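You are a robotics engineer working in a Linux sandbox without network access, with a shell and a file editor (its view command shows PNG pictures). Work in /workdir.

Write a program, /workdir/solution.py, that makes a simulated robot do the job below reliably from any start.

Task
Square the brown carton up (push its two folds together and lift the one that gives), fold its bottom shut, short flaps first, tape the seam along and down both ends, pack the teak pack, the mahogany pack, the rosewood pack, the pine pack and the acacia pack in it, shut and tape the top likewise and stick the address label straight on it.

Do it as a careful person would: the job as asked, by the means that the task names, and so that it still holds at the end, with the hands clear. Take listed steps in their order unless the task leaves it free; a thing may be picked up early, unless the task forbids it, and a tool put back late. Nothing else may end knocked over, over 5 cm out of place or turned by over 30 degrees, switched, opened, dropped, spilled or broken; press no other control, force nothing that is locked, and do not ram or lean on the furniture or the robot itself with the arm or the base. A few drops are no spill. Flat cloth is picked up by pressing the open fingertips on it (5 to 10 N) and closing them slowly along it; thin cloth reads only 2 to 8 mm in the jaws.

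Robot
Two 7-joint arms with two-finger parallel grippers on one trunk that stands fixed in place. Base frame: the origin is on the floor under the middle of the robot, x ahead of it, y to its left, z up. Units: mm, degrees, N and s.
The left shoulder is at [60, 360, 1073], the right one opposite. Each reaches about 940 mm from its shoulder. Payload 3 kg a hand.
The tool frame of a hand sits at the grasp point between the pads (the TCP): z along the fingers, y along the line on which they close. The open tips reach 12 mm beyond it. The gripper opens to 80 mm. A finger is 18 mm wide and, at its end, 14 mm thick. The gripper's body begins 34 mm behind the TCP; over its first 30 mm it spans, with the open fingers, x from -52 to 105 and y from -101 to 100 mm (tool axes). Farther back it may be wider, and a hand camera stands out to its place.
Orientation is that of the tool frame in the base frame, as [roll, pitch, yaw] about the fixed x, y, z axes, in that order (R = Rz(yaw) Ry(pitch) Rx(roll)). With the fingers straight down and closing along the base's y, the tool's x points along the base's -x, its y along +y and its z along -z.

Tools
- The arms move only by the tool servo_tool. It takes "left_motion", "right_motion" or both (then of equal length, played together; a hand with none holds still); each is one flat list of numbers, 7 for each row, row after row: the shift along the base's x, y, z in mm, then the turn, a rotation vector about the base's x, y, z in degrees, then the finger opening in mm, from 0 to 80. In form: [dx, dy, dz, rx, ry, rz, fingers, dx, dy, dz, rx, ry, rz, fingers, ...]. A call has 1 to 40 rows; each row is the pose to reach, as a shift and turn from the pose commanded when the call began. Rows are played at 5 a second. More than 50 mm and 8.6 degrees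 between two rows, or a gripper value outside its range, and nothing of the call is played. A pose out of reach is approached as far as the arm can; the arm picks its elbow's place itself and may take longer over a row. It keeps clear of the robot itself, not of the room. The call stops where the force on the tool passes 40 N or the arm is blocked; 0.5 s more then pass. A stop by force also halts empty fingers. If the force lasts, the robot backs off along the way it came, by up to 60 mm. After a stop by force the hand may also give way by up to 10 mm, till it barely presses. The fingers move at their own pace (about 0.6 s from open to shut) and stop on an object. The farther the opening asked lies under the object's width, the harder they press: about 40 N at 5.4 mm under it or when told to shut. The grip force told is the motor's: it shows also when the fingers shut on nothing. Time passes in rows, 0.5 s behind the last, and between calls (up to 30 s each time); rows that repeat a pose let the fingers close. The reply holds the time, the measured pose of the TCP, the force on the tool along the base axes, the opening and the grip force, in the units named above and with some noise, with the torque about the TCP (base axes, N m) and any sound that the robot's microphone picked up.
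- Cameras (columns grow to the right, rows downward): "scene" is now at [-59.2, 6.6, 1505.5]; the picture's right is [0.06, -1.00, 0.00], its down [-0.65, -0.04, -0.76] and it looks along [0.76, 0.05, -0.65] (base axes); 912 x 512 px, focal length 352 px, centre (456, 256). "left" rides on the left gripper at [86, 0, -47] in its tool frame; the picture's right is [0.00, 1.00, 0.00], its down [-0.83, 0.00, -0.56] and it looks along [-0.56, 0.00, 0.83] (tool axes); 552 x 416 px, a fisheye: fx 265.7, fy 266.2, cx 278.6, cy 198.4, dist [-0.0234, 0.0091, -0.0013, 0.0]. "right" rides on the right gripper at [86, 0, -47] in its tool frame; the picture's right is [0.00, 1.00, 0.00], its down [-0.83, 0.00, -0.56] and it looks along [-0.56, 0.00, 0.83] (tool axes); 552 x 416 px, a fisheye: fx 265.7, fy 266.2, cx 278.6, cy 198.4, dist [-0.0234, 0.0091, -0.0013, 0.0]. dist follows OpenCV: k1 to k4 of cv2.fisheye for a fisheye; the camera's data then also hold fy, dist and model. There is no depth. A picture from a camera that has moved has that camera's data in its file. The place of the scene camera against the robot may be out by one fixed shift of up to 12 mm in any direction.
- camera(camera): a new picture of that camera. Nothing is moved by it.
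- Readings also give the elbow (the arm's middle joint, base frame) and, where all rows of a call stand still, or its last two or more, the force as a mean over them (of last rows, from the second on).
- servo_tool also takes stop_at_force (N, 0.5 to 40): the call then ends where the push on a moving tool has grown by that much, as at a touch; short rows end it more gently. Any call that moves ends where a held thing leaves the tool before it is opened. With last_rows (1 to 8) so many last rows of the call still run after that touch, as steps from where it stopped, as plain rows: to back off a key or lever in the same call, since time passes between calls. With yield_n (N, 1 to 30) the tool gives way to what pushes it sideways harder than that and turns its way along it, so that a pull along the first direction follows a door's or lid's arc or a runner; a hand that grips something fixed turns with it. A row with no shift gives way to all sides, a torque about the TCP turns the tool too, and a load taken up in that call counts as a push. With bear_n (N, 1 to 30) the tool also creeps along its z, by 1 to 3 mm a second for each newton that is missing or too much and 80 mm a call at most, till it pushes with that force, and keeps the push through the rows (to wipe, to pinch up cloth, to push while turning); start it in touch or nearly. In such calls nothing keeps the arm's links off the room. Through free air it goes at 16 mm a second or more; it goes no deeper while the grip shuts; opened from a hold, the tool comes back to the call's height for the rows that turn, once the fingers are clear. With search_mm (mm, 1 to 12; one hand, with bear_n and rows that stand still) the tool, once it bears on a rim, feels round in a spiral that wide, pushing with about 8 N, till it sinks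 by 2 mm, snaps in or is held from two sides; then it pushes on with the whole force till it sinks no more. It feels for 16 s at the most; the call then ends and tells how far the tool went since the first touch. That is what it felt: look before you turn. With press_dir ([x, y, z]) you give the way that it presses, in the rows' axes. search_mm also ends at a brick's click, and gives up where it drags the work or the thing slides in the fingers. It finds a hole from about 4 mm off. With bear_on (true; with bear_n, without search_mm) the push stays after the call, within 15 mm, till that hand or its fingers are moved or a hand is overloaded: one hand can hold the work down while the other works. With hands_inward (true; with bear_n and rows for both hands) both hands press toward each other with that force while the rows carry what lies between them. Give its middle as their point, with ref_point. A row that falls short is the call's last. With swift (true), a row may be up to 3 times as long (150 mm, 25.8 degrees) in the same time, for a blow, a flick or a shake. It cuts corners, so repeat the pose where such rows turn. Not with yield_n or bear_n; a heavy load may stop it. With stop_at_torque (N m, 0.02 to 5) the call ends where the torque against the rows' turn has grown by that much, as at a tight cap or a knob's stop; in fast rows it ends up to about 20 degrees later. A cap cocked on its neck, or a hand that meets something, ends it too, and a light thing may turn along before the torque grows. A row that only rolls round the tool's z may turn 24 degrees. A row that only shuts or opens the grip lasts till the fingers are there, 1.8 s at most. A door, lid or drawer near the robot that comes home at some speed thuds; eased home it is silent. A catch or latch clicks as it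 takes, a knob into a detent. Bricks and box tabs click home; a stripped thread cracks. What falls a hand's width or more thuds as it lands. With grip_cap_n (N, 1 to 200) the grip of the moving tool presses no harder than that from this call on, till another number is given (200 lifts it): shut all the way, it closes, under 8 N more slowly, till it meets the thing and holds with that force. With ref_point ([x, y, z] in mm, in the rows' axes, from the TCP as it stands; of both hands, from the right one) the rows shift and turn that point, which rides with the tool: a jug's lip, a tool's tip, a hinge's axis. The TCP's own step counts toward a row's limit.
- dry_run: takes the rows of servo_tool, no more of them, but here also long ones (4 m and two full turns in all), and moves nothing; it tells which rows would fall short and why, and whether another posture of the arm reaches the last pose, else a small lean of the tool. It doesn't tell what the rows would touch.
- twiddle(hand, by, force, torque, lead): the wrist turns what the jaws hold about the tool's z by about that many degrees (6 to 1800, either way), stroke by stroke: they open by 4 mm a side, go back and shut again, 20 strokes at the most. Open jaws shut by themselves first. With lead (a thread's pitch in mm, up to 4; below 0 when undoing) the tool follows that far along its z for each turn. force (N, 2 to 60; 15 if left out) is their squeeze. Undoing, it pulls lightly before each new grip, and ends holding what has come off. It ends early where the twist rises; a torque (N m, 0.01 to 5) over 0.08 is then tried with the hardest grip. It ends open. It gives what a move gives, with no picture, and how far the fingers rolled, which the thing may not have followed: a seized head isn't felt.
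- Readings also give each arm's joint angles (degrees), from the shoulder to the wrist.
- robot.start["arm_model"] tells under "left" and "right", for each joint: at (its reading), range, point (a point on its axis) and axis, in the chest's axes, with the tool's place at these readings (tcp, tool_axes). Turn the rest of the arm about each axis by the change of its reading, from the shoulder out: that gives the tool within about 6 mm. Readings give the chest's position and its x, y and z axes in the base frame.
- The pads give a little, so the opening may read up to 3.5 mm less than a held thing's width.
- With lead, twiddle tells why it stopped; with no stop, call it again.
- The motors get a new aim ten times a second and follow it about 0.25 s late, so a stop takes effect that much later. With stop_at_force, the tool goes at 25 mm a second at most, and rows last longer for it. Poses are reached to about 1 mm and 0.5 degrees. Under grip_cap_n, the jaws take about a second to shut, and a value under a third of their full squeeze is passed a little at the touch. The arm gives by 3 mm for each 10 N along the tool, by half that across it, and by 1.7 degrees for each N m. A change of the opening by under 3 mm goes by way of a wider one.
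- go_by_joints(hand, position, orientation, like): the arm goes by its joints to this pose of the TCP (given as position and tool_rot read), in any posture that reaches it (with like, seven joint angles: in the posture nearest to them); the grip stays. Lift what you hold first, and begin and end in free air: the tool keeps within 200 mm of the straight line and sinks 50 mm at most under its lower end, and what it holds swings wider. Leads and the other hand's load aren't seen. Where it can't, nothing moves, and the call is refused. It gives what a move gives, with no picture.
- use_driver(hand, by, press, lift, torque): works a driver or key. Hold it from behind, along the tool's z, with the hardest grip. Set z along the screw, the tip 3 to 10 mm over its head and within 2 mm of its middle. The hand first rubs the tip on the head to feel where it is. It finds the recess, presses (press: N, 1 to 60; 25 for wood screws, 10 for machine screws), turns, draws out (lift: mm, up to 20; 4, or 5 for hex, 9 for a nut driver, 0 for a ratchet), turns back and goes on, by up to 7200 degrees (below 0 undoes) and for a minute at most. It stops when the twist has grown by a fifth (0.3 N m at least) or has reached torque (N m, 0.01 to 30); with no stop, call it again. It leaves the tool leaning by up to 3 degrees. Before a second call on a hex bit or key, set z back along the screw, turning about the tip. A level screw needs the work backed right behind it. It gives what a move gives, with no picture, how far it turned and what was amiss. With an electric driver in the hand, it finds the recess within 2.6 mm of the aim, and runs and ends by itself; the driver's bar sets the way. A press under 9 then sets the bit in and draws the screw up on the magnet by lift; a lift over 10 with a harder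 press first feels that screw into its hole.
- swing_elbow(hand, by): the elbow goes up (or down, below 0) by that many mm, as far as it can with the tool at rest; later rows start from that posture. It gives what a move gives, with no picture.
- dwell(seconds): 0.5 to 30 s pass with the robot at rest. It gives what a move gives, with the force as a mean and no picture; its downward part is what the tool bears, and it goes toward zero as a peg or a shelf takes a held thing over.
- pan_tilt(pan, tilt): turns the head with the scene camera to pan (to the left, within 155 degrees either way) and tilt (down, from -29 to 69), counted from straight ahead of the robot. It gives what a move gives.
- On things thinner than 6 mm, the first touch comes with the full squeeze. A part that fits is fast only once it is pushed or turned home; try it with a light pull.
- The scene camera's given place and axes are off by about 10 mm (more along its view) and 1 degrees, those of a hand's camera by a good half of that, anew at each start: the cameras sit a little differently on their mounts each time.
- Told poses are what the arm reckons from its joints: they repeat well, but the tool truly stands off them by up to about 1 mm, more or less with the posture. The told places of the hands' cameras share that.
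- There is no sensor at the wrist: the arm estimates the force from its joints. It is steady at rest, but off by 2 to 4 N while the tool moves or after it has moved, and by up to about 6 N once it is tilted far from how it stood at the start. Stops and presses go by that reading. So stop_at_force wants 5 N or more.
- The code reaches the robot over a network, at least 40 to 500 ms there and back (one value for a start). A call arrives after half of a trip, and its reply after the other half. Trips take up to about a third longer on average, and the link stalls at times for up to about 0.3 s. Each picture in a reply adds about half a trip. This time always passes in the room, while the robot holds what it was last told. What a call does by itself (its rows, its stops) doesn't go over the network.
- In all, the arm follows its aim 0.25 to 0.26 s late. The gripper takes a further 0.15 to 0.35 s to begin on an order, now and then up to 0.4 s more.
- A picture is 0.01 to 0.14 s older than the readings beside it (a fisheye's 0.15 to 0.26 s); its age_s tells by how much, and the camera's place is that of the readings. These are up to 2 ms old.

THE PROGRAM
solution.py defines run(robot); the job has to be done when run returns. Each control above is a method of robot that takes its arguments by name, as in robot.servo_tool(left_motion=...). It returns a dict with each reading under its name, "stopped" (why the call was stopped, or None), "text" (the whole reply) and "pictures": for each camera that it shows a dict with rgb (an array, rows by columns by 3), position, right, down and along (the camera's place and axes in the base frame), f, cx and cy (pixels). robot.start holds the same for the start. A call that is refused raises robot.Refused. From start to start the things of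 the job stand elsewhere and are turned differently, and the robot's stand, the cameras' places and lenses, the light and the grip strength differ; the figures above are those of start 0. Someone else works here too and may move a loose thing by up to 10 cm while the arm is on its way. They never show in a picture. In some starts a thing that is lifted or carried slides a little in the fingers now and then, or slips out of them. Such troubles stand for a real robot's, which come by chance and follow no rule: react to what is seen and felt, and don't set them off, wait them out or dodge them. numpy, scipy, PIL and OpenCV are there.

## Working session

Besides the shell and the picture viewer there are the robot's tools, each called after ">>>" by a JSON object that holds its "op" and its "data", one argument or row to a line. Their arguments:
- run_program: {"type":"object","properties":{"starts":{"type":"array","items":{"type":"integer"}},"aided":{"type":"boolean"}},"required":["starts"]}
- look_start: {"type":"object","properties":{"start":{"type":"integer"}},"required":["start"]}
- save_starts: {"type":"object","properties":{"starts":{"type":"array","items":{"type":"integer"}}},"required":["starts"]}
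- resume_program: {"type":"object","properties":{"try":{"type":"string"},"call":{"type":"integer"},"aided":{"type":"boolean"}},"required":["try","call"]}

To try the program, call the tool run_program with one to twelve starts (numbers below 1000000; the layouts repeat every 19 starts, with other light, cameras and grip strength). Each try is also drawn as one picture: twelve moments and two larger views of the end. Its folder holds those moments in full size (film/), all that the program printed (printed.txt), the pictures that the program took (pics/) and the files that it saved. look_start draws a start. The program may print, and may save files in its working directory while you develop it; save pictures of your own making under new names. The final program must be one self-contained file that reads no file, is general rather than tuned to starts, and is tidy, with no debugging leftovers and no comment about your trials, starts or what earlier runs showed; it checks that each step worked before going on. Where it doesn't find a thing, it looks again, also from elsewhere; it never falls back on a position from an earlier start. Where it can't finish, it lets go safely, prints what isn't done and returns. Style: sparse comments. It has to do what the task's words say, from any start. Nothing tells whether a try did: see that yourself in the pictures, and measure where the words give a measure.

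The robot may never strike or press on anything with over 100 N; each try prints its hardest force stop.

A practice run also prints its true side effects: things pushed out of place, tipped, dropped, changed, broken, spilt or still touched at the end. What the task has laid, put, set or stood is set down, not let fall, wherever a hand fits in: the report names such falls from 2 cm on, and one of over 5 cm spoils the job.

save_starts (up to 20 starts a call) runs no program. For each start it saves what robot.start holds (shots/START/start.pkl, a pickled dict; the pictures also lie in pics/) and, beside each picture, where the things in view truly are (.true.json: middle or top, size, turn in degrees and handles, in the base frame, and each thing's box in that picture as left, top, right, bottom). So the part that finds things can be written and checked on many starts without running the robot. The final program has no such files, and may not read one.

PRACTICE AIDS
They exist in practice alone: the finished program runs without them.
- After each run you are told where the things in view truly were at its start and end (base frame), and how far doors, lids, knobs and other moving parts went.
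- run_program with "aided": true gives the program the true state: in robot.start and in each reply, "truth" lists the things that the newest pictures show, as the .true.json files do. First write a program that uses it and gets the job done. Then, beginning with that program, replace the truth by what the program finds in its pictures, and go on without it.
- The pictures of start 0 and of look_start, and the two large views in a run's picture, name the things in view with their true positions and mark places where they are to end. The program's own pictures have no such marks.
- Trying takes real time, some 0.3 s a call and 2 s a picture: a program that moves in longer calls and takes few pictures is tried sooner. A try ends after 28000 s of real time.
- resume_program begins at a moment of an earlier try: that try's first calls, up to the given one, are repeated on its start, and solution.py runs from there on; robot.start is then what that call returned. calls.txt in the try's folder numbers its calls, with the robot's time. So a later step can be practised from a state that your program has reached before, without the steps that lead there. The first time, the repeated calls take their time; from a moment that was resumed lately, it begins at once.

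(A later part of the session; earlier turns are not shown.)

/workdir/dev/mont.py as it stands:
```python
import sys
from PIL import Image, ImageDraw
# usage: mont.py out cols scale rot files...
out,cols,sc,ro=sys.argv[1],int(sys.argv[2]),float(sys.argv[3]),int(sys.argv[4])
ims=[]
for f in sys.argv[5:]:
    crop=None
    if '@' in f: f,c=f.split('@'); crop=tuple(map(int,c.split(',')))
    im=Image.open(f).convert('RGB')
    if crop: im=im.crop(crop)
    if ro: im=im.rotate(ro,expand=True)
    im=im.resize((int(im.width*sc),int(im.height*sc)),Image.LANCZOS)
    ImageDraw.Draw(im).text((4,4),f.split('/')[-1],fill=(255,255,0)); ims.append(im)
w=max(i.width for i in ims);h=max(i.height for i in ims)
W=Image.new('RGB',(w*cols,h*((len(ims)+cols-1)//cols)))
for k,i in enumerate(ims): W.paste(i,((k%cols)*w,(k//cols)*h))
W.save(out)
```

```bash
cd /workdir/dev; cat job.py
```

```text
TABLE = 740.
LONG, WIDE, CARD = 121.5, 87., 1.75
PARK = {'left': (A(430, 470, 1100), DOWN, 80), 'right': (A(430, -470, 1100), DOWN, 80)}
SAFE = 1080.
PITCH = 19.


class Box:
    """A standing carton: its middle on the table, s along the seam to the left, n across it away from the robot."""

    def __init__(self, c, yaw, hinge):
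        self.c, self.yaw, self.hinge = A(c[0], c[1], TABLE), yaw, hinge
        self.s, self.n = heading(yaw), heading(yaw - 90)
        self.rim = self.c + Z * hinge
        self.top = self.rim + Z * 5.3


BOTTOM_UP, UPRIGHT = 183., 98.2


def at_height(pose, z): return (A(pose[0][0], pose[0][1], max(z, pose[0][2])),) + tuple(pose[1:])


def over(b, h, pose, z=SAFE):
    """Up, across and down to a pose."""
    return [at_height(b.aim[h], z), at_height(pose, z), pose]


def reach(b, z, **poses):
    """Brings hands up to a height, across with the elbows up, and down to their poses."""
    if any(b.aim[h][0][2] < z - 5 for h in poses):
        b.go(**{h: at_height(b.aim[h], z) for h in poses})
    b.elbows_up(*[h for h, p in poses.items() if angle(b.aim[h][1], p[1]) > 60])
    b.go(**{h: at_height(p, z) for h, p in poses.items()})
    b.elbows_up(*poses)
    if any(p[0][2] < z for p in poses.values()):
        b.go(**poses)


def park(b, *hands):
    b.go(**{h: [at_height(b.aim[h], SAFE), PARK[h]] for h in hands or HANDS})


def square(b, o, yaw):
    f, e = heading(yaw), heading(yaw + 90)

    def at_fold(side, a, z, tilt, g, ahead=0):
        R = frame(-Z * cos(tilt) - side * e * sin(tilt), x=side * e)
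        return o + e * a + f * ahead + Z * z - R @ A(-9, 0, 12), R, g

    def squeeze(t, pre):
        shift = 170 * (cos(2) - cos(t))
        tilt = lerp(t, [40, 64], [5, 21])
        return (at_fold(1, 120 + 3.5 * sin(t) - shift - pre, 1 + 18 * sin(tilt), tilt, 60),
                at_fold(-1, -121.5 - 170 * cos(t) - shift + pre, 170 * sin(t) - 1, -12, 30, -8))

    def lift(t, pre=None, down=None):
        pre = lerp(t, [6, 12, 25, 80, 92], [4, 6, 3, 2.5, 1]) if pre is None else pre
        down = lerp(t, [75, 88, 110, 130], [1, 7, 5, 3]) if down is None else down
        foot = -120 - 170 * (cos(2) - cos(min(t, 75)))
        rock, rise = lerp(t, [25, 75, 88, 100], [0, 12, 12, 0]), lerp(t, [25, 75, 88], [0, 12, 12])
        tilt, wall = max(5 + rise, min(t, 88) - 40), t + rock
        left = at_fold(1, foot + 240 * cos(rise) + 3.5 * sin(wall) - pre - 4 * sin(tilt), 2.6 + 240 * sin(rise), tilt, 60)
        u, v = e * cos(rock) + Z * sin(rock), Z * cos(rock) - e * sin(rock)
        R = frame(-v * cos(12) + u * sin(12), x=-f)
        touch = -3.5 * sin(wall) + (9 - 3.5 * cos(wall)) * .21 if wall < 78 else max((9 * cos(wall) - 3.5) / sin(wall), -9.2)
        corner = o + e * (foot - 170 * cos(t)) + Z * (3.5 + 170 * sin(t))
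        return left, (corner + u * (touch + pre) - v * (9 + down) - R @ A(0, -30, 12), R, 60)

    def both(pairs, **options):
        return b.go(left=[p[0] for p in pairs], right=[p[1] for p in pairs], **options)

    l, r = squeeze(2, -6)
    b.go(left=over(b, 'left', up(l, 20), 900), right=over(b, 'right', up(r, 20), 900))
    b.go(left=l, right=r, step=8)
    both([squeeze(2, 16)], step=4, hold=2); b.show('squeeze')
    both([squeeze(t, lerp(t, [4, 10, 22], [16, 9, 3])) for t in (3, 4, 5, 6, 7, 8, 10, 12, *range(13, 65, 3))], hold=1); b.show('open'); log(b)
    b.robot.dwell(seconds=6)
    back = [(squeeze(t, lerp(t, [12, 30], [-8, 0]))[0], squeeze(t, 0)[1]) for t in range(60, 11, -4)]
    both(back + [(back[-1][0], shifted(back[-1][1], -e * 6)), (back[-1][0], shifted(back[-1][1], Z * 70 - e * 6))]); log(b)
    l, r = lift(6, -8, 0)
    b.go(left=[l], right=[up(r, 70), up(r, 25), r], step=25); log(b)
    both([lift(t) for t in (6, *range(6, 88, 3), 88)], hold=1); b.show('lifted'); log(b); assert true(b,'brown carton left wall')['now']>60
    l = lift(88)[0]
    b.go(left=[shifted(l, e * a + Z * z) for a, z in ((0, -15), (8, -20), (25, -15), (50, 30), (150, 160))],
         right=[lift(t)[1] for t in (90, 93, 96, 100, 100)], step=12)
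    b.go(right=[lift(t)[1] for t in np.arange(100, 133, 2.5)], hold=2); b.show('over', 'r'); log(b)
    b.robot.dwell(seconds=15)
    b.go(right=[lift(t, -2, -2)[1] for t in range(130, 100, -5)] + [shifted(lift(100, -2, -2)[1], -e * 30 + Z * 4)]); log(b)
    b.mv('right', shifted(b.aim['right'], e * 70), step=8, hold=1)
    b.mv('right', shifted(b.aim['right'], -e * 15), shifted(b.aim['right'], -e * 15 + Z * 80)); log(b)


def wall_grip(c, n, tilt, lean):
    R = frame(-n * cos(tilt) - lean * sin(tilt), x=lean)
    return c - R @ A(9, 0, 12), R, 20


def roll(b, middle, yaw, grip, tilt, to, to_yaw):
    """Takes the carton by its end walls and turns it a quarter away from the robot; middle is that of the walls."""
    s, n = heading(yaw), heading(yaw - 90)

    def hands(pre, Q=np.eye(3), d=0):
        return [turned(wall_grip(middle + grip + s * k * (123.5 - pre), s * k, tilt, -n), middle, Q, d) for k in (1, -1)]

    l, r = hands(-40)
    reach(b, 1000, left=up(l, 30), right=up(r, 30))
    b.go(*hands(-15))
    b.go(*hands(7), step=6, hold=2); b.show('held'); log(b)
    rise, way = to[2] - middle[2], []
    for a in (0, 5, 15, 30, 45, 60, 75, 85, 90):
        z = lerp(a, [0, 15, 45, 75, 90], [max(860, middle[2] + 20), 905, 935, max(900, to[2] + 35), to[2] + 15])
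        k = lerp(a, [15, 85], [0, 1])
        way.append(hands(7, rot(Z, (to_yaw - yaw) * k) @ rot(s, a), (to - middle) * FLAT * k + Z * (z - middle[2])))
    b.go([w[0] for w in way], [w[1] for w in way], hold=1); b.show('rolled'); log(b)
    Q = rot(Z, to_yaw - yaw) @ rot(s, 90)
    b.go(*hands(7, Q, to - middle - Z), step=5, hold=1); b.show('down')
    b.go(*hands(-8, Q, to - middle - Z), step=5)
    l, r = hands(-40, Q, to - middle + Z * 30)
    b.go(left=[l, at_height(l, 1000)], right=[r, at_height(r, 1000)]); log(b)


def swing(b, box, c, yaw):
    """Turns the open carton by its near long flap."""
    P = (box.rim - box.n * WIDE + Z * 70, frame(-Z, x=box.s), 44)
    b.go(left=over(b, 'left', P, P[0][2] + 60), right=[at_height(b.aim['right'], SAFE), PARK['right']])
    b.grip('left', 0); b.show('pinch', 'l')
    P = (P[0] + Z, P[1], 0)
    b.mv('left', *[turned(P, box.c, rot(Z, (yaw - box.yaw) * t), (c - box.c) * FLAT * t) for t in np.linspace(0, 1, 20)], hold=1)
    b.grip('left', 44)
    b.mv('left', up(b.aim['left'], 60)); log(b)


def spin(b, box, c, by):
    """Turns the shut carton between both hands, a pair of walls at a time; returns it as it then stands."""
    first = 45 - 1.6 * bearing(c)
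    while by > 0:
        quarters = int(np.floor((box.yaw - first + 1) / 90))
        side = box.yaw - 90 * quarters
        turn, half = min(by, first + 90 - side), (WIDE if quarters % 2 else LONG) + CARD

        def hands(pre, t=0., lift=0):
            out = []
            for k in (1, -1):
                n = heading(side) * k
                R = frame(-Z * cos(8) - n * sin(8), x=n)
                P = (box.top + n * (half - pre) + Z * (lift - 24) - R @ A(-9, 0, 12), R, 70)
                out.append(turned(P, box.c, rot(Z, turn * t), (c - box.c) * t))
            return out

        reach(b, box.top[2] + 45, **dict(zip(HANDS, hands(-14))))
        way = [hands(4, t) for t in np.linspace(0, 1, int(turn / 6) + 2)]
        b.go(*hands(4), step=6, hold=1); b.show('spin')
        b.go([w[0] for w in way], [w[1] for w in way], hold=1)
        b.go(*map(list, zip(hands(-2, 1), hands(-14, 1), hands(-14, 1, 55))), step=25); log(b)
        box, by = Box(c, box.yaw + turn, box.hinge), by - turn
    return Box(box.c, wrap(box.yaw - 135, 180) + 135, box.hinge)


def fold_short(b, box, most, push, wait):
    def both(path, **options):
        ways = [[(box.rim + k * box.s * (LONG - a + 54) + box.n * 26 + Z * (h + 12), frame(-Z, x=-box.n), 80) for a, h in path] for k in (1, -1)]
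        return b.go(*ways, **options) if not options.pop('come', 0) else b.go(*[over(b, h, w[0], box.rim[2] + 130) for h, w in zip(HANDS, ways)])

    def touch(t):
        if t <= 90:
            d = lerp(t, [0, 90], [56, 45])
            return d * sin(t) - CARD * cos(t), d * cos(t) + CARD * sin(t)
        a = lerp(t, [90, 130, 150, 165], [45, 45, 32, 24])
        return a, CARD / sin(t) - (a - 14) * np.tan(np.radians(t - 90))

    both([(-25, 60)], come=1)
    home = touch(most) + A(-.6, -.8) * push
    both([(-6, 56)] + [touch(t) for t in (*range(0, 130, 6), *np.linspace(130, most, 8))] + [(home + touch(most)) / 2, home], hold=2); b.show('short'); log(b)
    b.robot.dwell(seconds=wait); log(b)
    both([touch(t) for t in np.linspace(most, 90, 6)] + [(42, 20), (35, 50), (0, 120)], step=25); log(b)


def fold_long(b, box):
    def pose(k, t, pre, d=None):
        n, tilt = box.n * k, 30
        R = frame(-Z * cos(tilt) - n * sin(tilt), x=n)
        along, out = Z * cos(t) - n * sin(t), n * cos(t) + Z * sin(t)
        d = d or 58
        return box.rim + Z * 3.5 + n * WIDE + along * d + out * (CARD + 9 * abs(R[:, 0] @ out) - pre) - R[:, 2] * 12, R, 60

    def both(path, **options):
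        return b.go(*[[pose(k, *p) for p in path] for k in (1, -1)], **options)

    b.go(*[over(b, h, pose(k, 0, -18), box.rim[2] + 135) for h, k in zip(HANDS, (1, -1))]); b.show('long ready')
    both([(0, -5)] + [(t, 1) for t in range(0, 46, 5)], hold=1); b.show('long 45'); log(b)
    both([(t, 1) for t in range(50, 91, 5)] + [(90, 4)], hold=5); b.show('long 90'); log(b)
    both([(t, -3) for t in range(85, 36, -8)] + [(37, -25, 110)]); log(b)


def seam_hold(box, h):
    R = frame(-Z * cos(35) - box.s * sin(35), x=box.s)
    return box.top + box.s * 95 + Z * h - R @ A(9, 0, 12), R, 80


def side_hold(box, h, out=0):
    R = frame(-Z * cos(40) - box.n * sin(40), x=box.n)
    return box.top + box.n * (58 + out) - box.s * 10 + Z * h - R @ A(9, 0, 12), R, 60


def gun_grip(u, w, at, g=0):
    """The hand on the gun's handle, pitched so that the handle's end bears on the camera."""
    return at, frame(np.cross(u, w) * cos(PITCH) + u * sin(PITCH), x=-u), g


def slide_gun(b, gun, yaw, by):
    u, w = heading(yaw), heading(yaw - 90)
    P = (gun - u * 45 + w * 17 + Z * 17, frame(-Z, x=-u), 50)
    b.mv('right', *over(b, 'right', up(P, 50), 1000))
    b.mv('right', P, step=12, hold=1)
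    b.grip('right', 0, hold=2); b.show('slide', 'r')
    b.mv('right', shifted(P, by)[:2], step=8, hold=1)
    b.grip('right', 50)
    b.mv('right', up(b.aim['right'], 60))


def tape(b, box, gun, gun_yaw, whole):
    s, n = box.s, box.n
    u, w = heading(gun_yaw), heading(gun_yaw - 90)
    rest = gun_grip(u, w, gun - u * 38 + w * 17, 50)

    def roller(a, z, lean):
        u, w = s * sin(lean) - Z * cos(lean), s * cos(lean) + Z * sin(lean)
        return gun_grip(u, w, box.top + s * a + Z * z - u * 179 - w * 33)

    hold = seam_hold if whole else side_hold
    end = LONG + CARD + 13
    begin = -85 if whole else 35
    beside = shifted(roller(-20, 60, -20), -n * 190)
    high = [at_height(rest, 960)[:2], (A(650, beside[0][1] - 60, max(1060, beside[0][2])), rest[1]), beside]
    reach(b, box.top[2] + 130, left=hold(box, 65))
    b.go(left=hold(box, -7), step=10)
    for attempt in range(4):
        reach(b, 950, right=up(rest, 70))
        at, yaw = see_gun(b); print(at, yaw)
        u, w = heading(yaw), heading(yaw - 90)
        P = gun_grip(u, w, at - u * 38 + w * 17, 50)
        b.go(right=[up(P, 60), P], step=12, hold=1)
        b.grip('right', 0, hold=3); b.show('gun')
        try:
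            b.mv('right', up(P, 60)[:2], step=10)
            b.mv('right', *high, roller(begin, 60, -10), roller(begin, 22, -10), hold=1); ft(b, 'start'); log(b)
            break
        except Slip:
            b.show('slipped', 'r')
            b.grip('right', 60)
            b.mv('right', at_height(b.aim['right'], 950))
    b.mv('right', roller(begin, 9.5, -10), step=3, hold=3); ft(b, 'touch')
    if whole:
        b.mv('right', roller(15, 9.5, -10), step=8, hold=1); ft(b, 'half'); assert 'rip' in b.last['text']
        b.mv('left', seam_hold(box, 5), shifted(seam_hold(box, 40), s * 25), shifted(seam_hold(box, 60), s * 30 + n * 150), side_hold(box, 50, 45), side_hold(box, 8), step=30)
        b.mv('left', side_hold(box, -7), step=5, hold=1); b.show('side'); log(b)
    b.mv('right', roller(end - 18, 9.5, -10), step=8, hold=1); ft(b, 'edge')
    corner = [roller(end - 13 + 14.5 * sin(a), 14.5 * cos(a), -10 - 80 * a / 90) for a in (0, 22, 45, 68, 90)]
    b.mv('right', *corner, roller(end + 1, -8, -90), hold=1); ft(b, 'round')
    b.mv('right', roller(end - 4, -8, -90), step=2, hold=2); ft(b, 'wall')
    b.mv('right', roller(end - 4, -50, -90), step=4, hold=2); ft(b, 'down'); log(b)
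    b.mv('right', roller(end + 3, -54, -60), roller(end + 1, -54, -48))
    for depth, lean in ((3, -42), (7, -40), (11, -38)):
        b.mv('right', roller(end - depth, -54, lean), step=4, turn=3, hold=1); ft(b, 'cut %d' % lean)
        if 'snap' in b.last['text']:
            break
    b.mv('right', roller(end + 30, -45, lean), roller(end + 30, 60, -30), step=25); ft(b, 'away')
    b.mv('right', shifted(roller(end - 30, 70, -25), -n * 120), *high[::-1], up(rest, 25)[:2])
    b.go(left=[side_hold(box, 40, 15), up(side_hold(box, 40, 15), 40)], right=up(rest, 1)[:2], step=8, hold=1); ft(b, 'rest')
    b.grip('right', 50)
    b.mv('right', at_height(b.aim['right'], box.top[2] + 60))
    log(b, 'taped%d' % whole)


def seal(b, box, place, gun):
    fold_short(b, box, *((160, 0, 4) if box.hinge == BOTTOM_UP else (141, 9, 30)))
    swing(b, see_box(b, box.hinge), place, 0)
    box = see_box(b, box.hinge)
    fold_long(b, box)
    slide_gun(b, *gun, heading(gun[1] + 90) * 40)
    gun = gun[0] + heading(gun[1] + 90) * 40, gun[1]
    tape(b, see_box(b, box.hinge), *gun, True)
    box = spin(b, see_box(b, box.hinge), place, 180)
    tape(b, box, *gun, False)
    return box


WOODS = ('teak', 'mahogany', 'rosewood', 'pine', 'acacia')
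PACK = A(96, 46, 28)
FLOOR = 3.5
NEAR = 785.


def span(b, h, p): return norm((p - b.shoulder[h])[:2])


def draw_in(b, h, at, to):
    """Slides a far pack nearer under the fingertips."""
    out = unit((at - b.shoulder[h]) * FLAT)
    tilt = lerp(span(b, h, at), [790, 830, 860, 885], [8, 18, 30, 42])
    R = frame(-Z * cos(tilt) + out * sin(tilt), x=out)

    def tip(p, z): return A(p[0], p[1], TABLE + PACK[2] + z) - R @ A(-9, 0, 12), R, 6

    reach(b, 960, **{h: tip(at - out * 90, 90)})
    b.mv(h, tip(at - out * 20, 25), tip(at, 6))
    b.mv(h, tip(at, -4), step=4, hold=1); ft(b, 'press', h)
    b.mv(h, tip(to, -4), step=10, hold=1); ft(b, 'drawn', h); log(b)
    b.mv(h, tip(to, 10), tip(to - out * 20, 120), step=25)


def grasp_pack(b, h, at, yaw):
    poses = [(A(at[0], at[1], TABLE + 25), frame(-Z, x=heading(yaw + k)), 66) for k in (0, 180)]
    P = min(poses, key=lambda p: abs(b.posture(h, *p[:2])[2] + 20))
    reach(b, 960, **{h: up(P, 40)})
    b.mv(h, P, step=15, hold=1)
    b.grip(h, 0, hold=3); ft(b, 'pack', h)
    b.mv(h, up(P, 50)[:2], step=12)


def stow(b, h, box, slot):
    """The first two packs go to the carton's ends, the others on a stack between them: that leaves the short flaps room to bend."""
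    inward = box.s * (-1 if h == 'left' else 1)

    def inside(a, z, g=None, off=26.5, lean=0):
        tilt = lerp(a, [17, 26], [0, 8])
        return box.c + box.n * off + inward * a + Z * z, frame(-Z + inward * sin(tilt) - box.n * sin(lean), x=-box.n), g

    reach(b, 975, **{h: inside(0, 185, off=12, lean=6)})
    if b.mv(h, inside(0, 146, off=12, lean=6), inside(0, 146, off=33, lean=6), inside(0, 118, off=31, lean=3), step=5, stop_at_force=8):
        ft(b, 'caught', h); raise Trouble('caught')
    a = (26, -21, 0, 0, 0)[slot]
    low = max(34, FLOOR + 25 + PACK[2] * (slot - 2))
    b.mv(h, inside(0, max(70, low + 10)), inside(a, low + 10), step=20, hold=1); ft(b, 'in', h)
    b.mv(h, inside(a, low), step=4, hold=1); ft(b, 'down', h); log(b, 'down%d' % slot)
    b.grip(h, 58)
    if a:
        back, on = (-19, 17) if a > 0 else (26, -19)
        b.mv(h, inside(a, 55), inside(back, 55, 0), step=20, hold=2)
        b.mv(h, inside(back, 34), step=8, hold=1); ft(b, 'beside', h)
        b.mv(h, inside(on, 34), step=8)
        b.mv(h, *[inside(on, 34, g) for g in (20, 40, 60, 72, 80)], hold=2); ft(b, 'pushed', h)
        b.mv(h, inside(0, 36, 60))
    b.mv(h, inside(0, 235), step=30); log(b, 'out%d' % slot)


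def pack(b, box, slot):
    name = WOODS[slot]
    for attempt in range(5):
        at, yaw = see_pack(b, name); print(name, at, yaw)
        h = min(HANDS, key=lambda h: span(b, h, at))
        if span(b, h, at) > NEAR + 5:
            draw_in(b, h, at, at - unit((at - b.shoulder[h]) * FLAT) * (span(b, h, at) - NEAR + 10))
            continue
        try:
            grasp_pack(b, h, at, yaw)
            return stow(b, h, box, slot)
        except Slip:
            b.grip(h, 66)
            b.mv(h, at_height(b.aim[h], 975))


def label_grip(tip, u, pitch, side, skew, g=0):
    R = frame(u * cos(pitch) - Z * sin(pitch), x=side * np.cross(Z, u)) @ rot(Y, skew)
    return tip - R[:, 2] * 12, R, g


def take_label(b, at, yaw):
    """Pinches the label's free end, the fingers skewed so that they don't line up with the forearm."""
    u, off = heading(yaw), yaw - bearing(at - b.shoulder['right'])
    side = 1 if off > 4 else -1
    skew = max(0, .8 * (OFF - side * off))
    tip = at - u * 41

    def grip(back, z, g=0, pitch=38): return label_grip(tip - u * back + Z * z, u, pitch, side, skew, g)

    reach(b, 950, right=grip(40, 130, 36, 75))
    b.mv('right', grip(40, 60, 36), grip(35, 1, 36))
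    b.mv('right', grip(0, 1, 36), step=10, hold=1); ft(b, 'at')
    b.mv('right', grip(0, 8, 16), grip(0, 8), hold=3); ft(b, 'shut')
    b.mv('right', grip(3, 16), grip(10, 45), grip(20, 110), step=6); ft(b, 'lift')
    b.mv('right', grip(20, 200, 0, 75))
    return side, skew
OFF=32


def lay_label(b, box, side, skew):
    u, middle = box.s * side, box.top - box.n * 45

    def grip(t, pitch=85, g=0, back=0, z=0):
        hinge = middle + u * (57 - 85.5 * cos(t) - back) + Z * (85.5 * sin(t) + z)
        return label_grip(hinge - u * 12.5 * cos(pitch) + Z * 12.5 * sin(pitch), u, pitch, side, skew, g)

    reach(b, 1010, right=grip(85, z=25)); lab(b, 'l0')
    b.mv('right', grip(85), grip(78), grip(70), step=5, hold=1); lab(b, 'l1')
    b.mv('right', *[grip(t) for t in (62, 54, 46, 38)], step=5, hold=1); lab(b, 'l2')
    b.mv('right', *[grip(t) for t in (30, 22, 14, 7, 0)], step=5, hold=1); ft(b, 'laid'); lab(b, 'l3')
    b.mv('right', grip(0, g=20, back=-9), hold=4); ft(b, 'open'); lab(b, 'l4')
    b.mv('right', grip(0, g=50, back=-9), hold=4); ft(b, 'open'); lab(b, 'l5')
    b.mv('right', grip(0, g=80, back=-9), hold=4); ft(b, 'open'); lab(b, 'l6')
    b.mv('right', up(b.aim['right'], 40), step=10, hold=1); lab(b, 'l7')
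```

```bash
cd /workdir/dev; cat f1.py; echo ------; cat f3.py; echo ------; cat f6.py; echo -----; cat tools.py; echo ----; sed -n 1,60p lib0.py; ls ../runs/056_start6 ../runs/056_start6/film; tail -40 ../runs/056_start6/printed.txt
```

```text
def run(robot):
    b=Bot(robot)
    park(b)
    o,yaw=see_flat(b); gun=see_gun(b); print(o,yaw,gun)
    place=A(675,o[1]-65,TABLE)
    square(b,o,yaw)
    o2,y2=see_flat(b); print(o2,y2)
    roll(b,o2+Z*88.5-heading(y2+90)*5,y2+90,Z*52-heading(y2+90)*3,25,place+Z*137,90)
    box=seal(b,see_box(b,BOTTOM_UP),place,gun)
    box=spin(b,box,place,90)
    roll(b,box.c+Z*135,box.yaw,Z*5,25,place+Z*88.5+X*42,90)
    roll(b,place+Z*88.5+X*42,90,Z*52-X*25,25,place+Z*53.3,90)
    park(b); log(b)
------
def run(robot):
    b=Bot(robot); box=Box(A(676,-50,0),90,UPRIGHT)
    for k in range(5):
        pack(b,box,k)
        b.snap('left','in%d'%k); print([(t['name'][:4],t['centre'],t['yaw'],t['tilt']) for t in b.last['truth'] if 'pack' in t['name'] and t['centre'][1]<100])
    place=A(675,-50,TABLE)
    fold_short(b, box, 140, 20)
    swing(b, box, place, 0)
    box=Box(place,180,UPRIGHT)
    fold_long(b, box)
------
def run(robot):
    b=Bot(robot); box=Box(A(677,-46,0),90,UPRIGHT)
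    place=A(675,-50,TABLE); SEEN['red tape gun']={'centre':[740.5,-323.2,769],'yaw':5}; SEEN['address label']={'centre':[725,-515,815],'yaw':-90}
    fold_short(b, box, 141, 5, 12)
    swing(b, box, place, 0)
    box=see_box(b,UPRIGHT); print(box.c,box.yaw)
    fold_long(b, box)
    park(b); slide_gun(b,A(742,-331,769),8,Y*20); gun=A(742,-311,769),8
    tape(b, box, *gun, True)
    box = spin(b, box, place, 180)
    tape(b, box, *gun, False)
    park(b); log(b,'closed')
    t=thing(b,'address label')
    k=take_label(b,A(*t['centre']),t['yaw']+90); print(k)
    reach(b,1050,left=view(box.top+A(0,170,80),box.top+A(0,-45,20)))
    lay_label(b,box,*k)
-----
import sys; sys.path.insert(0,'/workdir/dev')
from lib0 import *
def load(f):
    if f.endswith('.pkl'): d=pickle.load(open(f,'rb'))
    else:
        d=json.load(open(f[:-4]+'.json')); d['rgb']=cv2.imread(f)[:,:,::-1].copy()
    c=Cam(d); c.truth=d.get('truth'); return c
def grid(cam,o,u,v,ur,vr,res=.5,step=20,gamma=1):
    im=cam.flat(o,u,v,ur,vr,res).copy()
    im=(255*(im/255.)**gamma).astype(np.uint8)
    ov=im.copy()
    for a in range(int(np.ceil(ur[0]/step))*step,int(ur[1]),step):
        x=int(round((a-ur[0])/res)); cv2.line(ov,(x,0),(x,im.shape[0]),(0,255,255),1)
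    for b in range(int(np.ceil(vr[0]/step))*step,int(vr[1]),step):
        y=int(round((b-vr[0])/res)); cv2.line(ov,(0,y),(im.shape[1],y),(0,255,255),1)
    im=cv2.addWeighted(im,.75,ov,.25,0)
    for a in range(int(np.ceil(ur[0]/step))*step,int(ur[1]),step):
        x=int(round((a-ur[0])/res)); cv2.putText(im,str(a),(x-10,10),0,.33,(255,255,0),1)
    for b in range(int(np.ceil(vr[0]/step))*step,int(vr[1]),step):
        y=int(round((b-vr[0])/res)); cv2.putText(im,str(b),(0,y+3),0,.33,(255,255,0),1)
    return im
def save(ims,cols=None,f='/workdir/pics/m.png'):
    if not isinstance(ims,list): ims=[ims]
    cols=cols or len(ims); h=max(i.shape[0] for i in ims); w=max(i.shape[1] for i in ims)
    W=np.zeros((h*((len(ims)+cols-1)//cols),w*cols,3),np.uint8)
    for k,i in enumerate(ims): W[(k//cols)*h:(k//cols)*h+i.shape[0],(k%cols)*w:(k%cols)*w+i.shape[1]]=i
    cv2.imwrite(f,W[:,:,::-1])
exec(open('/workdir/dev/kin.py').read())
def start(n): return pickle.load(open('/workdir/shots/%d/start.pkl'%n,'rb'))
def truth(n):
    out={}
    for c in ('left','right','scene'):
        for t in json.load(open('/workdir/shots/%d/pics/000_%s.true.json'%(n,c)))['things']: out[t['name']]=t
    return out
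sin=lambda d: np.sin(np.radians(d)); cos=lambda d: np.cos(np.radians(d))
----
import numpy as np, cv2, pickle, json
from scipy.spatial.transform import Rotation as Rot, Slerp
np.set_printoptions(precision=1, suppress=True, linewidth=200)
A = lambda *v: np.array(v, float)
def unit(v):
    v = np.asarray(v, float); return v / np.linalg.norm(v)
def rot(axis, deg):
    return Rot.from_rotvec(unit(axis) * np.radians(deg)).as_matrix()
def frame(z, y=None, x=None):
    z = unit(z)
    if y is not None:
        y = np.asarray(y, float); y = unit(y - z * (y @ z)); x = np.cross(y, z)
    else:
        x = np.asarray(x, float); x = unit(x - z * (x @ z)); y = np.cross(z, x)
    return np.column_stack([x, y, z])
X, Y, Z = np.eye(3)
DOWN = frame(-Z, y=Y)
def rpy(R):
    return Rot.from_matrix(R).as_euler('xyz', degrees=True)
def angle(Ra, Rb):
    return np.degrees(Rot.from_matrix(Rb @ Ra.T).magnitude())

class Bot:
    def __init__(s, robot):
        s.r = robot; s.last = robot.start; s.p = {}; s.R = {}; s.g = {}; s.n = 0
        for h in ('left', 'right'):
            s.sync(h); s.g[h] = float(np.clip(s.last[h + '_finger_gap'], 0, 80))
            if s.last[h + '_grip_force'] > 8: s.g[h] = 0.
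    def pos(s, h): return np.array(s.last[h + '_position'], float)
    def ori(s, h): return Rot.from_euler('xyz', s.last[h + '_tool_rot'], degrees=True).as_matrix()
    def force(s, h): return np.array(s.last[h + '_contact_force'], float)
    def gap(s, h): return s.last[h + '_finger_gap']
    def joints(s, h): return np.array(s.last[h + '_joint angles'], float)
    def sync(s, h): s.p[h] = s.pos(h); s.R[h] = s.ori(h)
    def take(s, rep):
        s.last = {**s.last, **rep}; return rep
    def play(s, paths, **kw):
        n = max(len(v) for v in paths.values())
        paths = {h: list(v) + [v[-1]] * (n - len(v)) for h, v in paths.items()}
        for i in range(0, n, 40):
            args = {}
            for h, v in paths.items():
                rows = []
                for p, R, g in v[i:i + 40]:
                    rows += list(p - s.p[h]) + list(Rot.from_matrix(R @ s.R[h].T).as_rotvec(degrees=True)) + [g]
                args[h + '_motion'] = [float(x) for x in rows]
            rep = s.take(s.r.servo_tool(**args, **kw))
            for h, v in paths.items():
                s.p[h], s.R[h], s.g[h] = v[i:i + 40][-1]
                if rep['stopped'] or 'bear_n' in kw or 'yield_n' in kw: s.sync(h)
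            if rep['stopped']:
                print('  stopped:', rep['stopped']); return rep
            off = [h for h in paths if np.linalg.norm(s.pos(h) - s.p[h]) > 30 or angle(s.ori(h), s.R[h]) > 8]
            if off:
                print('  fell short', off, rep['text'][-300:])
                for h in paths: s.sync(h)
                rep['stopped'] = 'short'; return rep
        return rep
    def seg(s, a, b, n):
        sl = Slerp([0, 1], Rot.from_matrix([a[1], b[1]]))
../runs/056_start6:
calls.txt
closed.pkl
closed.png
film
film.png
l0.pkl
l0.png
l1.pkl
l1.png
l2.pkl
l2.png
l3.pkl
l3.png
l4.pkl
l4.png
l5.pkl
l5.png
l6.pkl
l6.png
l7.pkl
l7.png
pics
printed.txt
solution.py
taped0.pkl
taped0.png
taped1.pkl
taped1.png

../runs/056_start6/film:
00_595s.png
01_618s.png
02_635s.png
03_642s.png
04_648s.png
05_687s.png
06_734s.png
07_765s.png
08_806s.png
09_841s.png
10_846s.png
11_899s.png
    r [ 593.1 -154.3  829.3] err [-1.6 -2.3 -0.8] 0.7 F [ -5.5 -10.    0.6] gap 70.0 0.8 [ 26  25  -5 126  15  23 -44] [464.  46. -35.]
    T: C [623.0, -117.0, 792.0] yaw 141.0 tilt 90; back T 90.0; front T 90.2; in [677.0, -49.0, 748.0] 141.0; left B 89.7; left T 90.0; left wall 89.4; right B 89.7; right T 90.0
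spin t=775.4
    l [736.1  28.5 830.6] err [2.1 3.6 0.5] 0.3 F [5.3 7.1 0.2] gap 69.8 0.1 [-133  -63  142   66   45   67 -123] [ 673.   82. -105.]
    r [ 614.7 -126.2  829.1] err [-1.3 -1.3 -1. ] 0.4 F [-3.5 -7.6 -0.8] gap 70.0 0.2 [ 25  28  -2 120  12  25 -39] [493.  48. -33.]
    T: C [677.0, -136.0, 792.0] yaw 180.0 tilt 90; back B 89.9; back T 90.0; front B 90.0; front T 90.2; in [677.0, -49.0, 748.0] 180.0; left T 90.0; right T 90.0
[ 744. -311.  769.] 8.0
gun t=798.2
    l [685.4   8.2 858.6] err [ 0.4 -0.6  7.1] 0.6 F [-3.1  0.8 15.5] gap 59.8 0.3 [-126  -50  140   93   86   62 -118] [583.  57. -91.]
    r [ 709.2 -332.5  769.7] err [0.5 0.6 0.7] 0.5 F [ 1.8 -1.2  0.5] gap 22.0 21.6 [  6  41  -2 114  19   6 -22] [519.  30.  -8.]
start t=806.4 [ 641.6  -49.3 1047.4] err [ 0.2  0.7 -0.1] 0.5 F [ 2.9  1.3 -5.8] T [0.11, 0.23, 0.38] gap 22.0 20.9 [ 21  18  -6 113  88  66  42] []
    T: C [678.0, -137.0, 792.0] yaw 180.0 tilt 90; back B 90.0; back T 90.1; front T 90.2; in [678.0, -50.0, 748.0] 180.0; left T 89.9; left wall 89.5; right T 89.9
touch t=808.8 [ 642.2  -49.2 1038.7] err [0.8 0.8 3.7] 0.3 F [ 1.5 -0.9  3.4] T [0.14, 0.44, 0.42] gap 22.0 21.2 [ 21  18  -6 113  88  66  42] ['heard: rip']
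edge t=811.8 [ 558.7  -49.2 1038.5] err [0.5 0.8 3.5] 0.5 F [3.9 0.2 3.8] T [0.2, 0.39, 0.32] gap 22.0 20.8 [ 22   7  -4 129  92  63  36] ['heard: rip, rip']
round t=815.4 [358.9 -49.1 868.1] err [ 0.1  0.9 -0.4] 0.6 F [ 2.1 -0.7 -6.7] T [0.3, 0.34, 0.3] gap 22.0 21.2 [ 27  20  -1 161 136  91 -90] []
wall t=817.0 [363.  -49.3 868. ] err [-0.8  0.7 -0.5] 0.7 F [-0.5  0.9 -6.3] T [0.25, 0.4, 0.24] gap 22.0 20.7 [ 27  20  -1 161 135  90 -90] []
down t=820.2 [363.3 -49.9 825.2] err [-0.4  0.1 -1.3] 0.9 F [-0.8  0.7 -5.7] T [0.17, 0.25, 0.52] gap 22.0 21.1 [ 26  30  -1 156 134  95 -93] ['heard: snap, rip, snap, rip']
    T: C [678.0, -137.0, 792.0] yaw 180.0 tilt 90; back B 90.0; back T 90.3; front T 90.1; in [678.0, -50.0, 748.0] 180.0; left T 90.0; left wall 89.5; right T 90.0
cut -42 t=824.2 [446.5 -49.2 943.8] err [ 0.   0.8 -0.8] 0.2 F [ 1.5  0.9 -8.5] T [0.27, 0.29, 0.33] gap 22.0 21.3 [ 24   4   0 151 119  62 -21] []
cut -40 t=825.6 [455.4 -49.2 947.6] err [-0.6  0.8 -0.2] 0.8 F [-0.6  1.4 -6.8] T [0.16, 0.7, 0.52] gap 22.2 21.2 [ 24   4   0 149 117  61 -16] ['heard: snap']
away t=827.6 [ 448.5  -49.8 1075. ] err [ 0.7  0.2 -0. ] 0.1 F [ 1.6  0.9 -7.9] T [0.38, 0.34, 0.18] gap 22.0 21.1 [ 24 -16   1 150 104  54  15] []
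rest t=837.8 [ 706.9 -332.6  769.9] err [ 0.2  0.5 -0.1] 0.1 F [ 0.2 -1.  -2.7] T [0.15, 0.23, 0.28] gap 22.0 21.3 [  7  41  -2 115  22   6 -24] []
    T: C [678.0, -135.0, 792.0] yaw 180.0 tilt 90; back B 90.0; back T 90.3; front T 90.1; in [678.0, -48.0, 748.0] 180.0; left T 90.0; left wall 89.5; right T 90.0
    T: C [678.0, -135.0, 792.0] yaw 180.0 tilt 90; in [678.0, -48.0, 748.0] 180.0
at t=855.2 [ 675.2 -517.8  822.8] err [ 0.3  0.3 -0.3] 0.2 F [-0.7 -1.8 -2.4] T [0.22, -0.25, 0.42] gap 35.8 0.0 [-21  33   3 116 118  31 -46] []
shut t=857.0 [ 674.8 -518.2  837.1] err [-0.1 -0.1  7. ] 0.8 F [-4.5 -0.2  9.5] T [0.19, -0.4, 0.42] gap 0.8 21.2 [-21  31   4 118 118  32 -46] []
lift t=861.2 [ 654.8 -517.6  932.5] err [-0.1  0.5  0.4] 0.1 F [ 1.  -1.9 -3.5] T [0.16, -0.09, 0.38] gap 0.5 21.3 [-21  16   4 125 106  28 -31] []
(1, np.float64(15.10215346901278))
   l0 ([624.0, -96.0, 921.0], 90.0, 86, [863.0, 978.0])
   l1 ([628.0, -97.0, 896.0], 90.0, 48, [845.0, 948.0])
   l2 ([654.0, -97.0, 883.0], 90.0, 44, [845.0, 920.0])
laid t=890.7 [707.2 -91.1 882.1] err [ 1.6  0.8 14.6] 0.5 F [-4.8 -3.2 26.2] T [-0.05, 0.36, 0.34] gap 1.2 20.5 [ 13  47  18  76 -25  71 -54] []
   l3 ([667.0, -97.0, 864.0], 90.0, 1, [845.0, 884.0])
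open t=892.5 [696.8 -92.2 867.2] err [ 0.2 -0.3 -0.3] 0.4 F [ 0.9 -1.5 -0.1] T [0.19, 0.15, 0.28] gap 20.2 0.0 [ 13  46  17  80 -26  69 -52] []
   l4 ([667.0, -97.0, 864.0], 90.0, 0, [845.0, 883.0])
open t=894.7 [696.8 -92.1 867.2] err [ 0.2 -0.2 -0.3] 0.4 F [ 0.7 -1.6 -0.4] T [0.2, 0.11, 0.25] gap 50.2 0.1 [ 13  46  17  80 -26  69 -52] []
   l5 ([675.0, -97.0, 860.0], 90.0, 0, [845.0, 876.0])
open t=896.9 [696.8 -92.1 867.3] err [ 0.2 -0.2 -0.2] 0.4 F [ 0.7 -1.8 -0.5] T [0.21, 0.09, 0.24] gap 80.0 0.0 [ 13  46  17  80 -26  69 -52] []
   l6 ([681.0, -97.0, 853.0], 90.0, 0, [845.0, 860.0])
   l7 ([682.0, -97.0, 845.0], 90.0, 0, [845.0, 846.0])
```

```bash
cd /workdir; R=runs/056_start6; python3 dev/mont.py pics/m.png 4 0.8 180 $R/l0.png $R/l1.png $R/l2.png $R/l3.png $R/l4.png $R/l5.png $R/l6.png $R/l7.png; python3 dev/mont.py pics/m2.png 3 2 0 $R/taped1.png@380,150,680,400 $R/taped0.png@380,150,680,400 $R/closed.png@380,150,680,400
```

```text
(no output)
```

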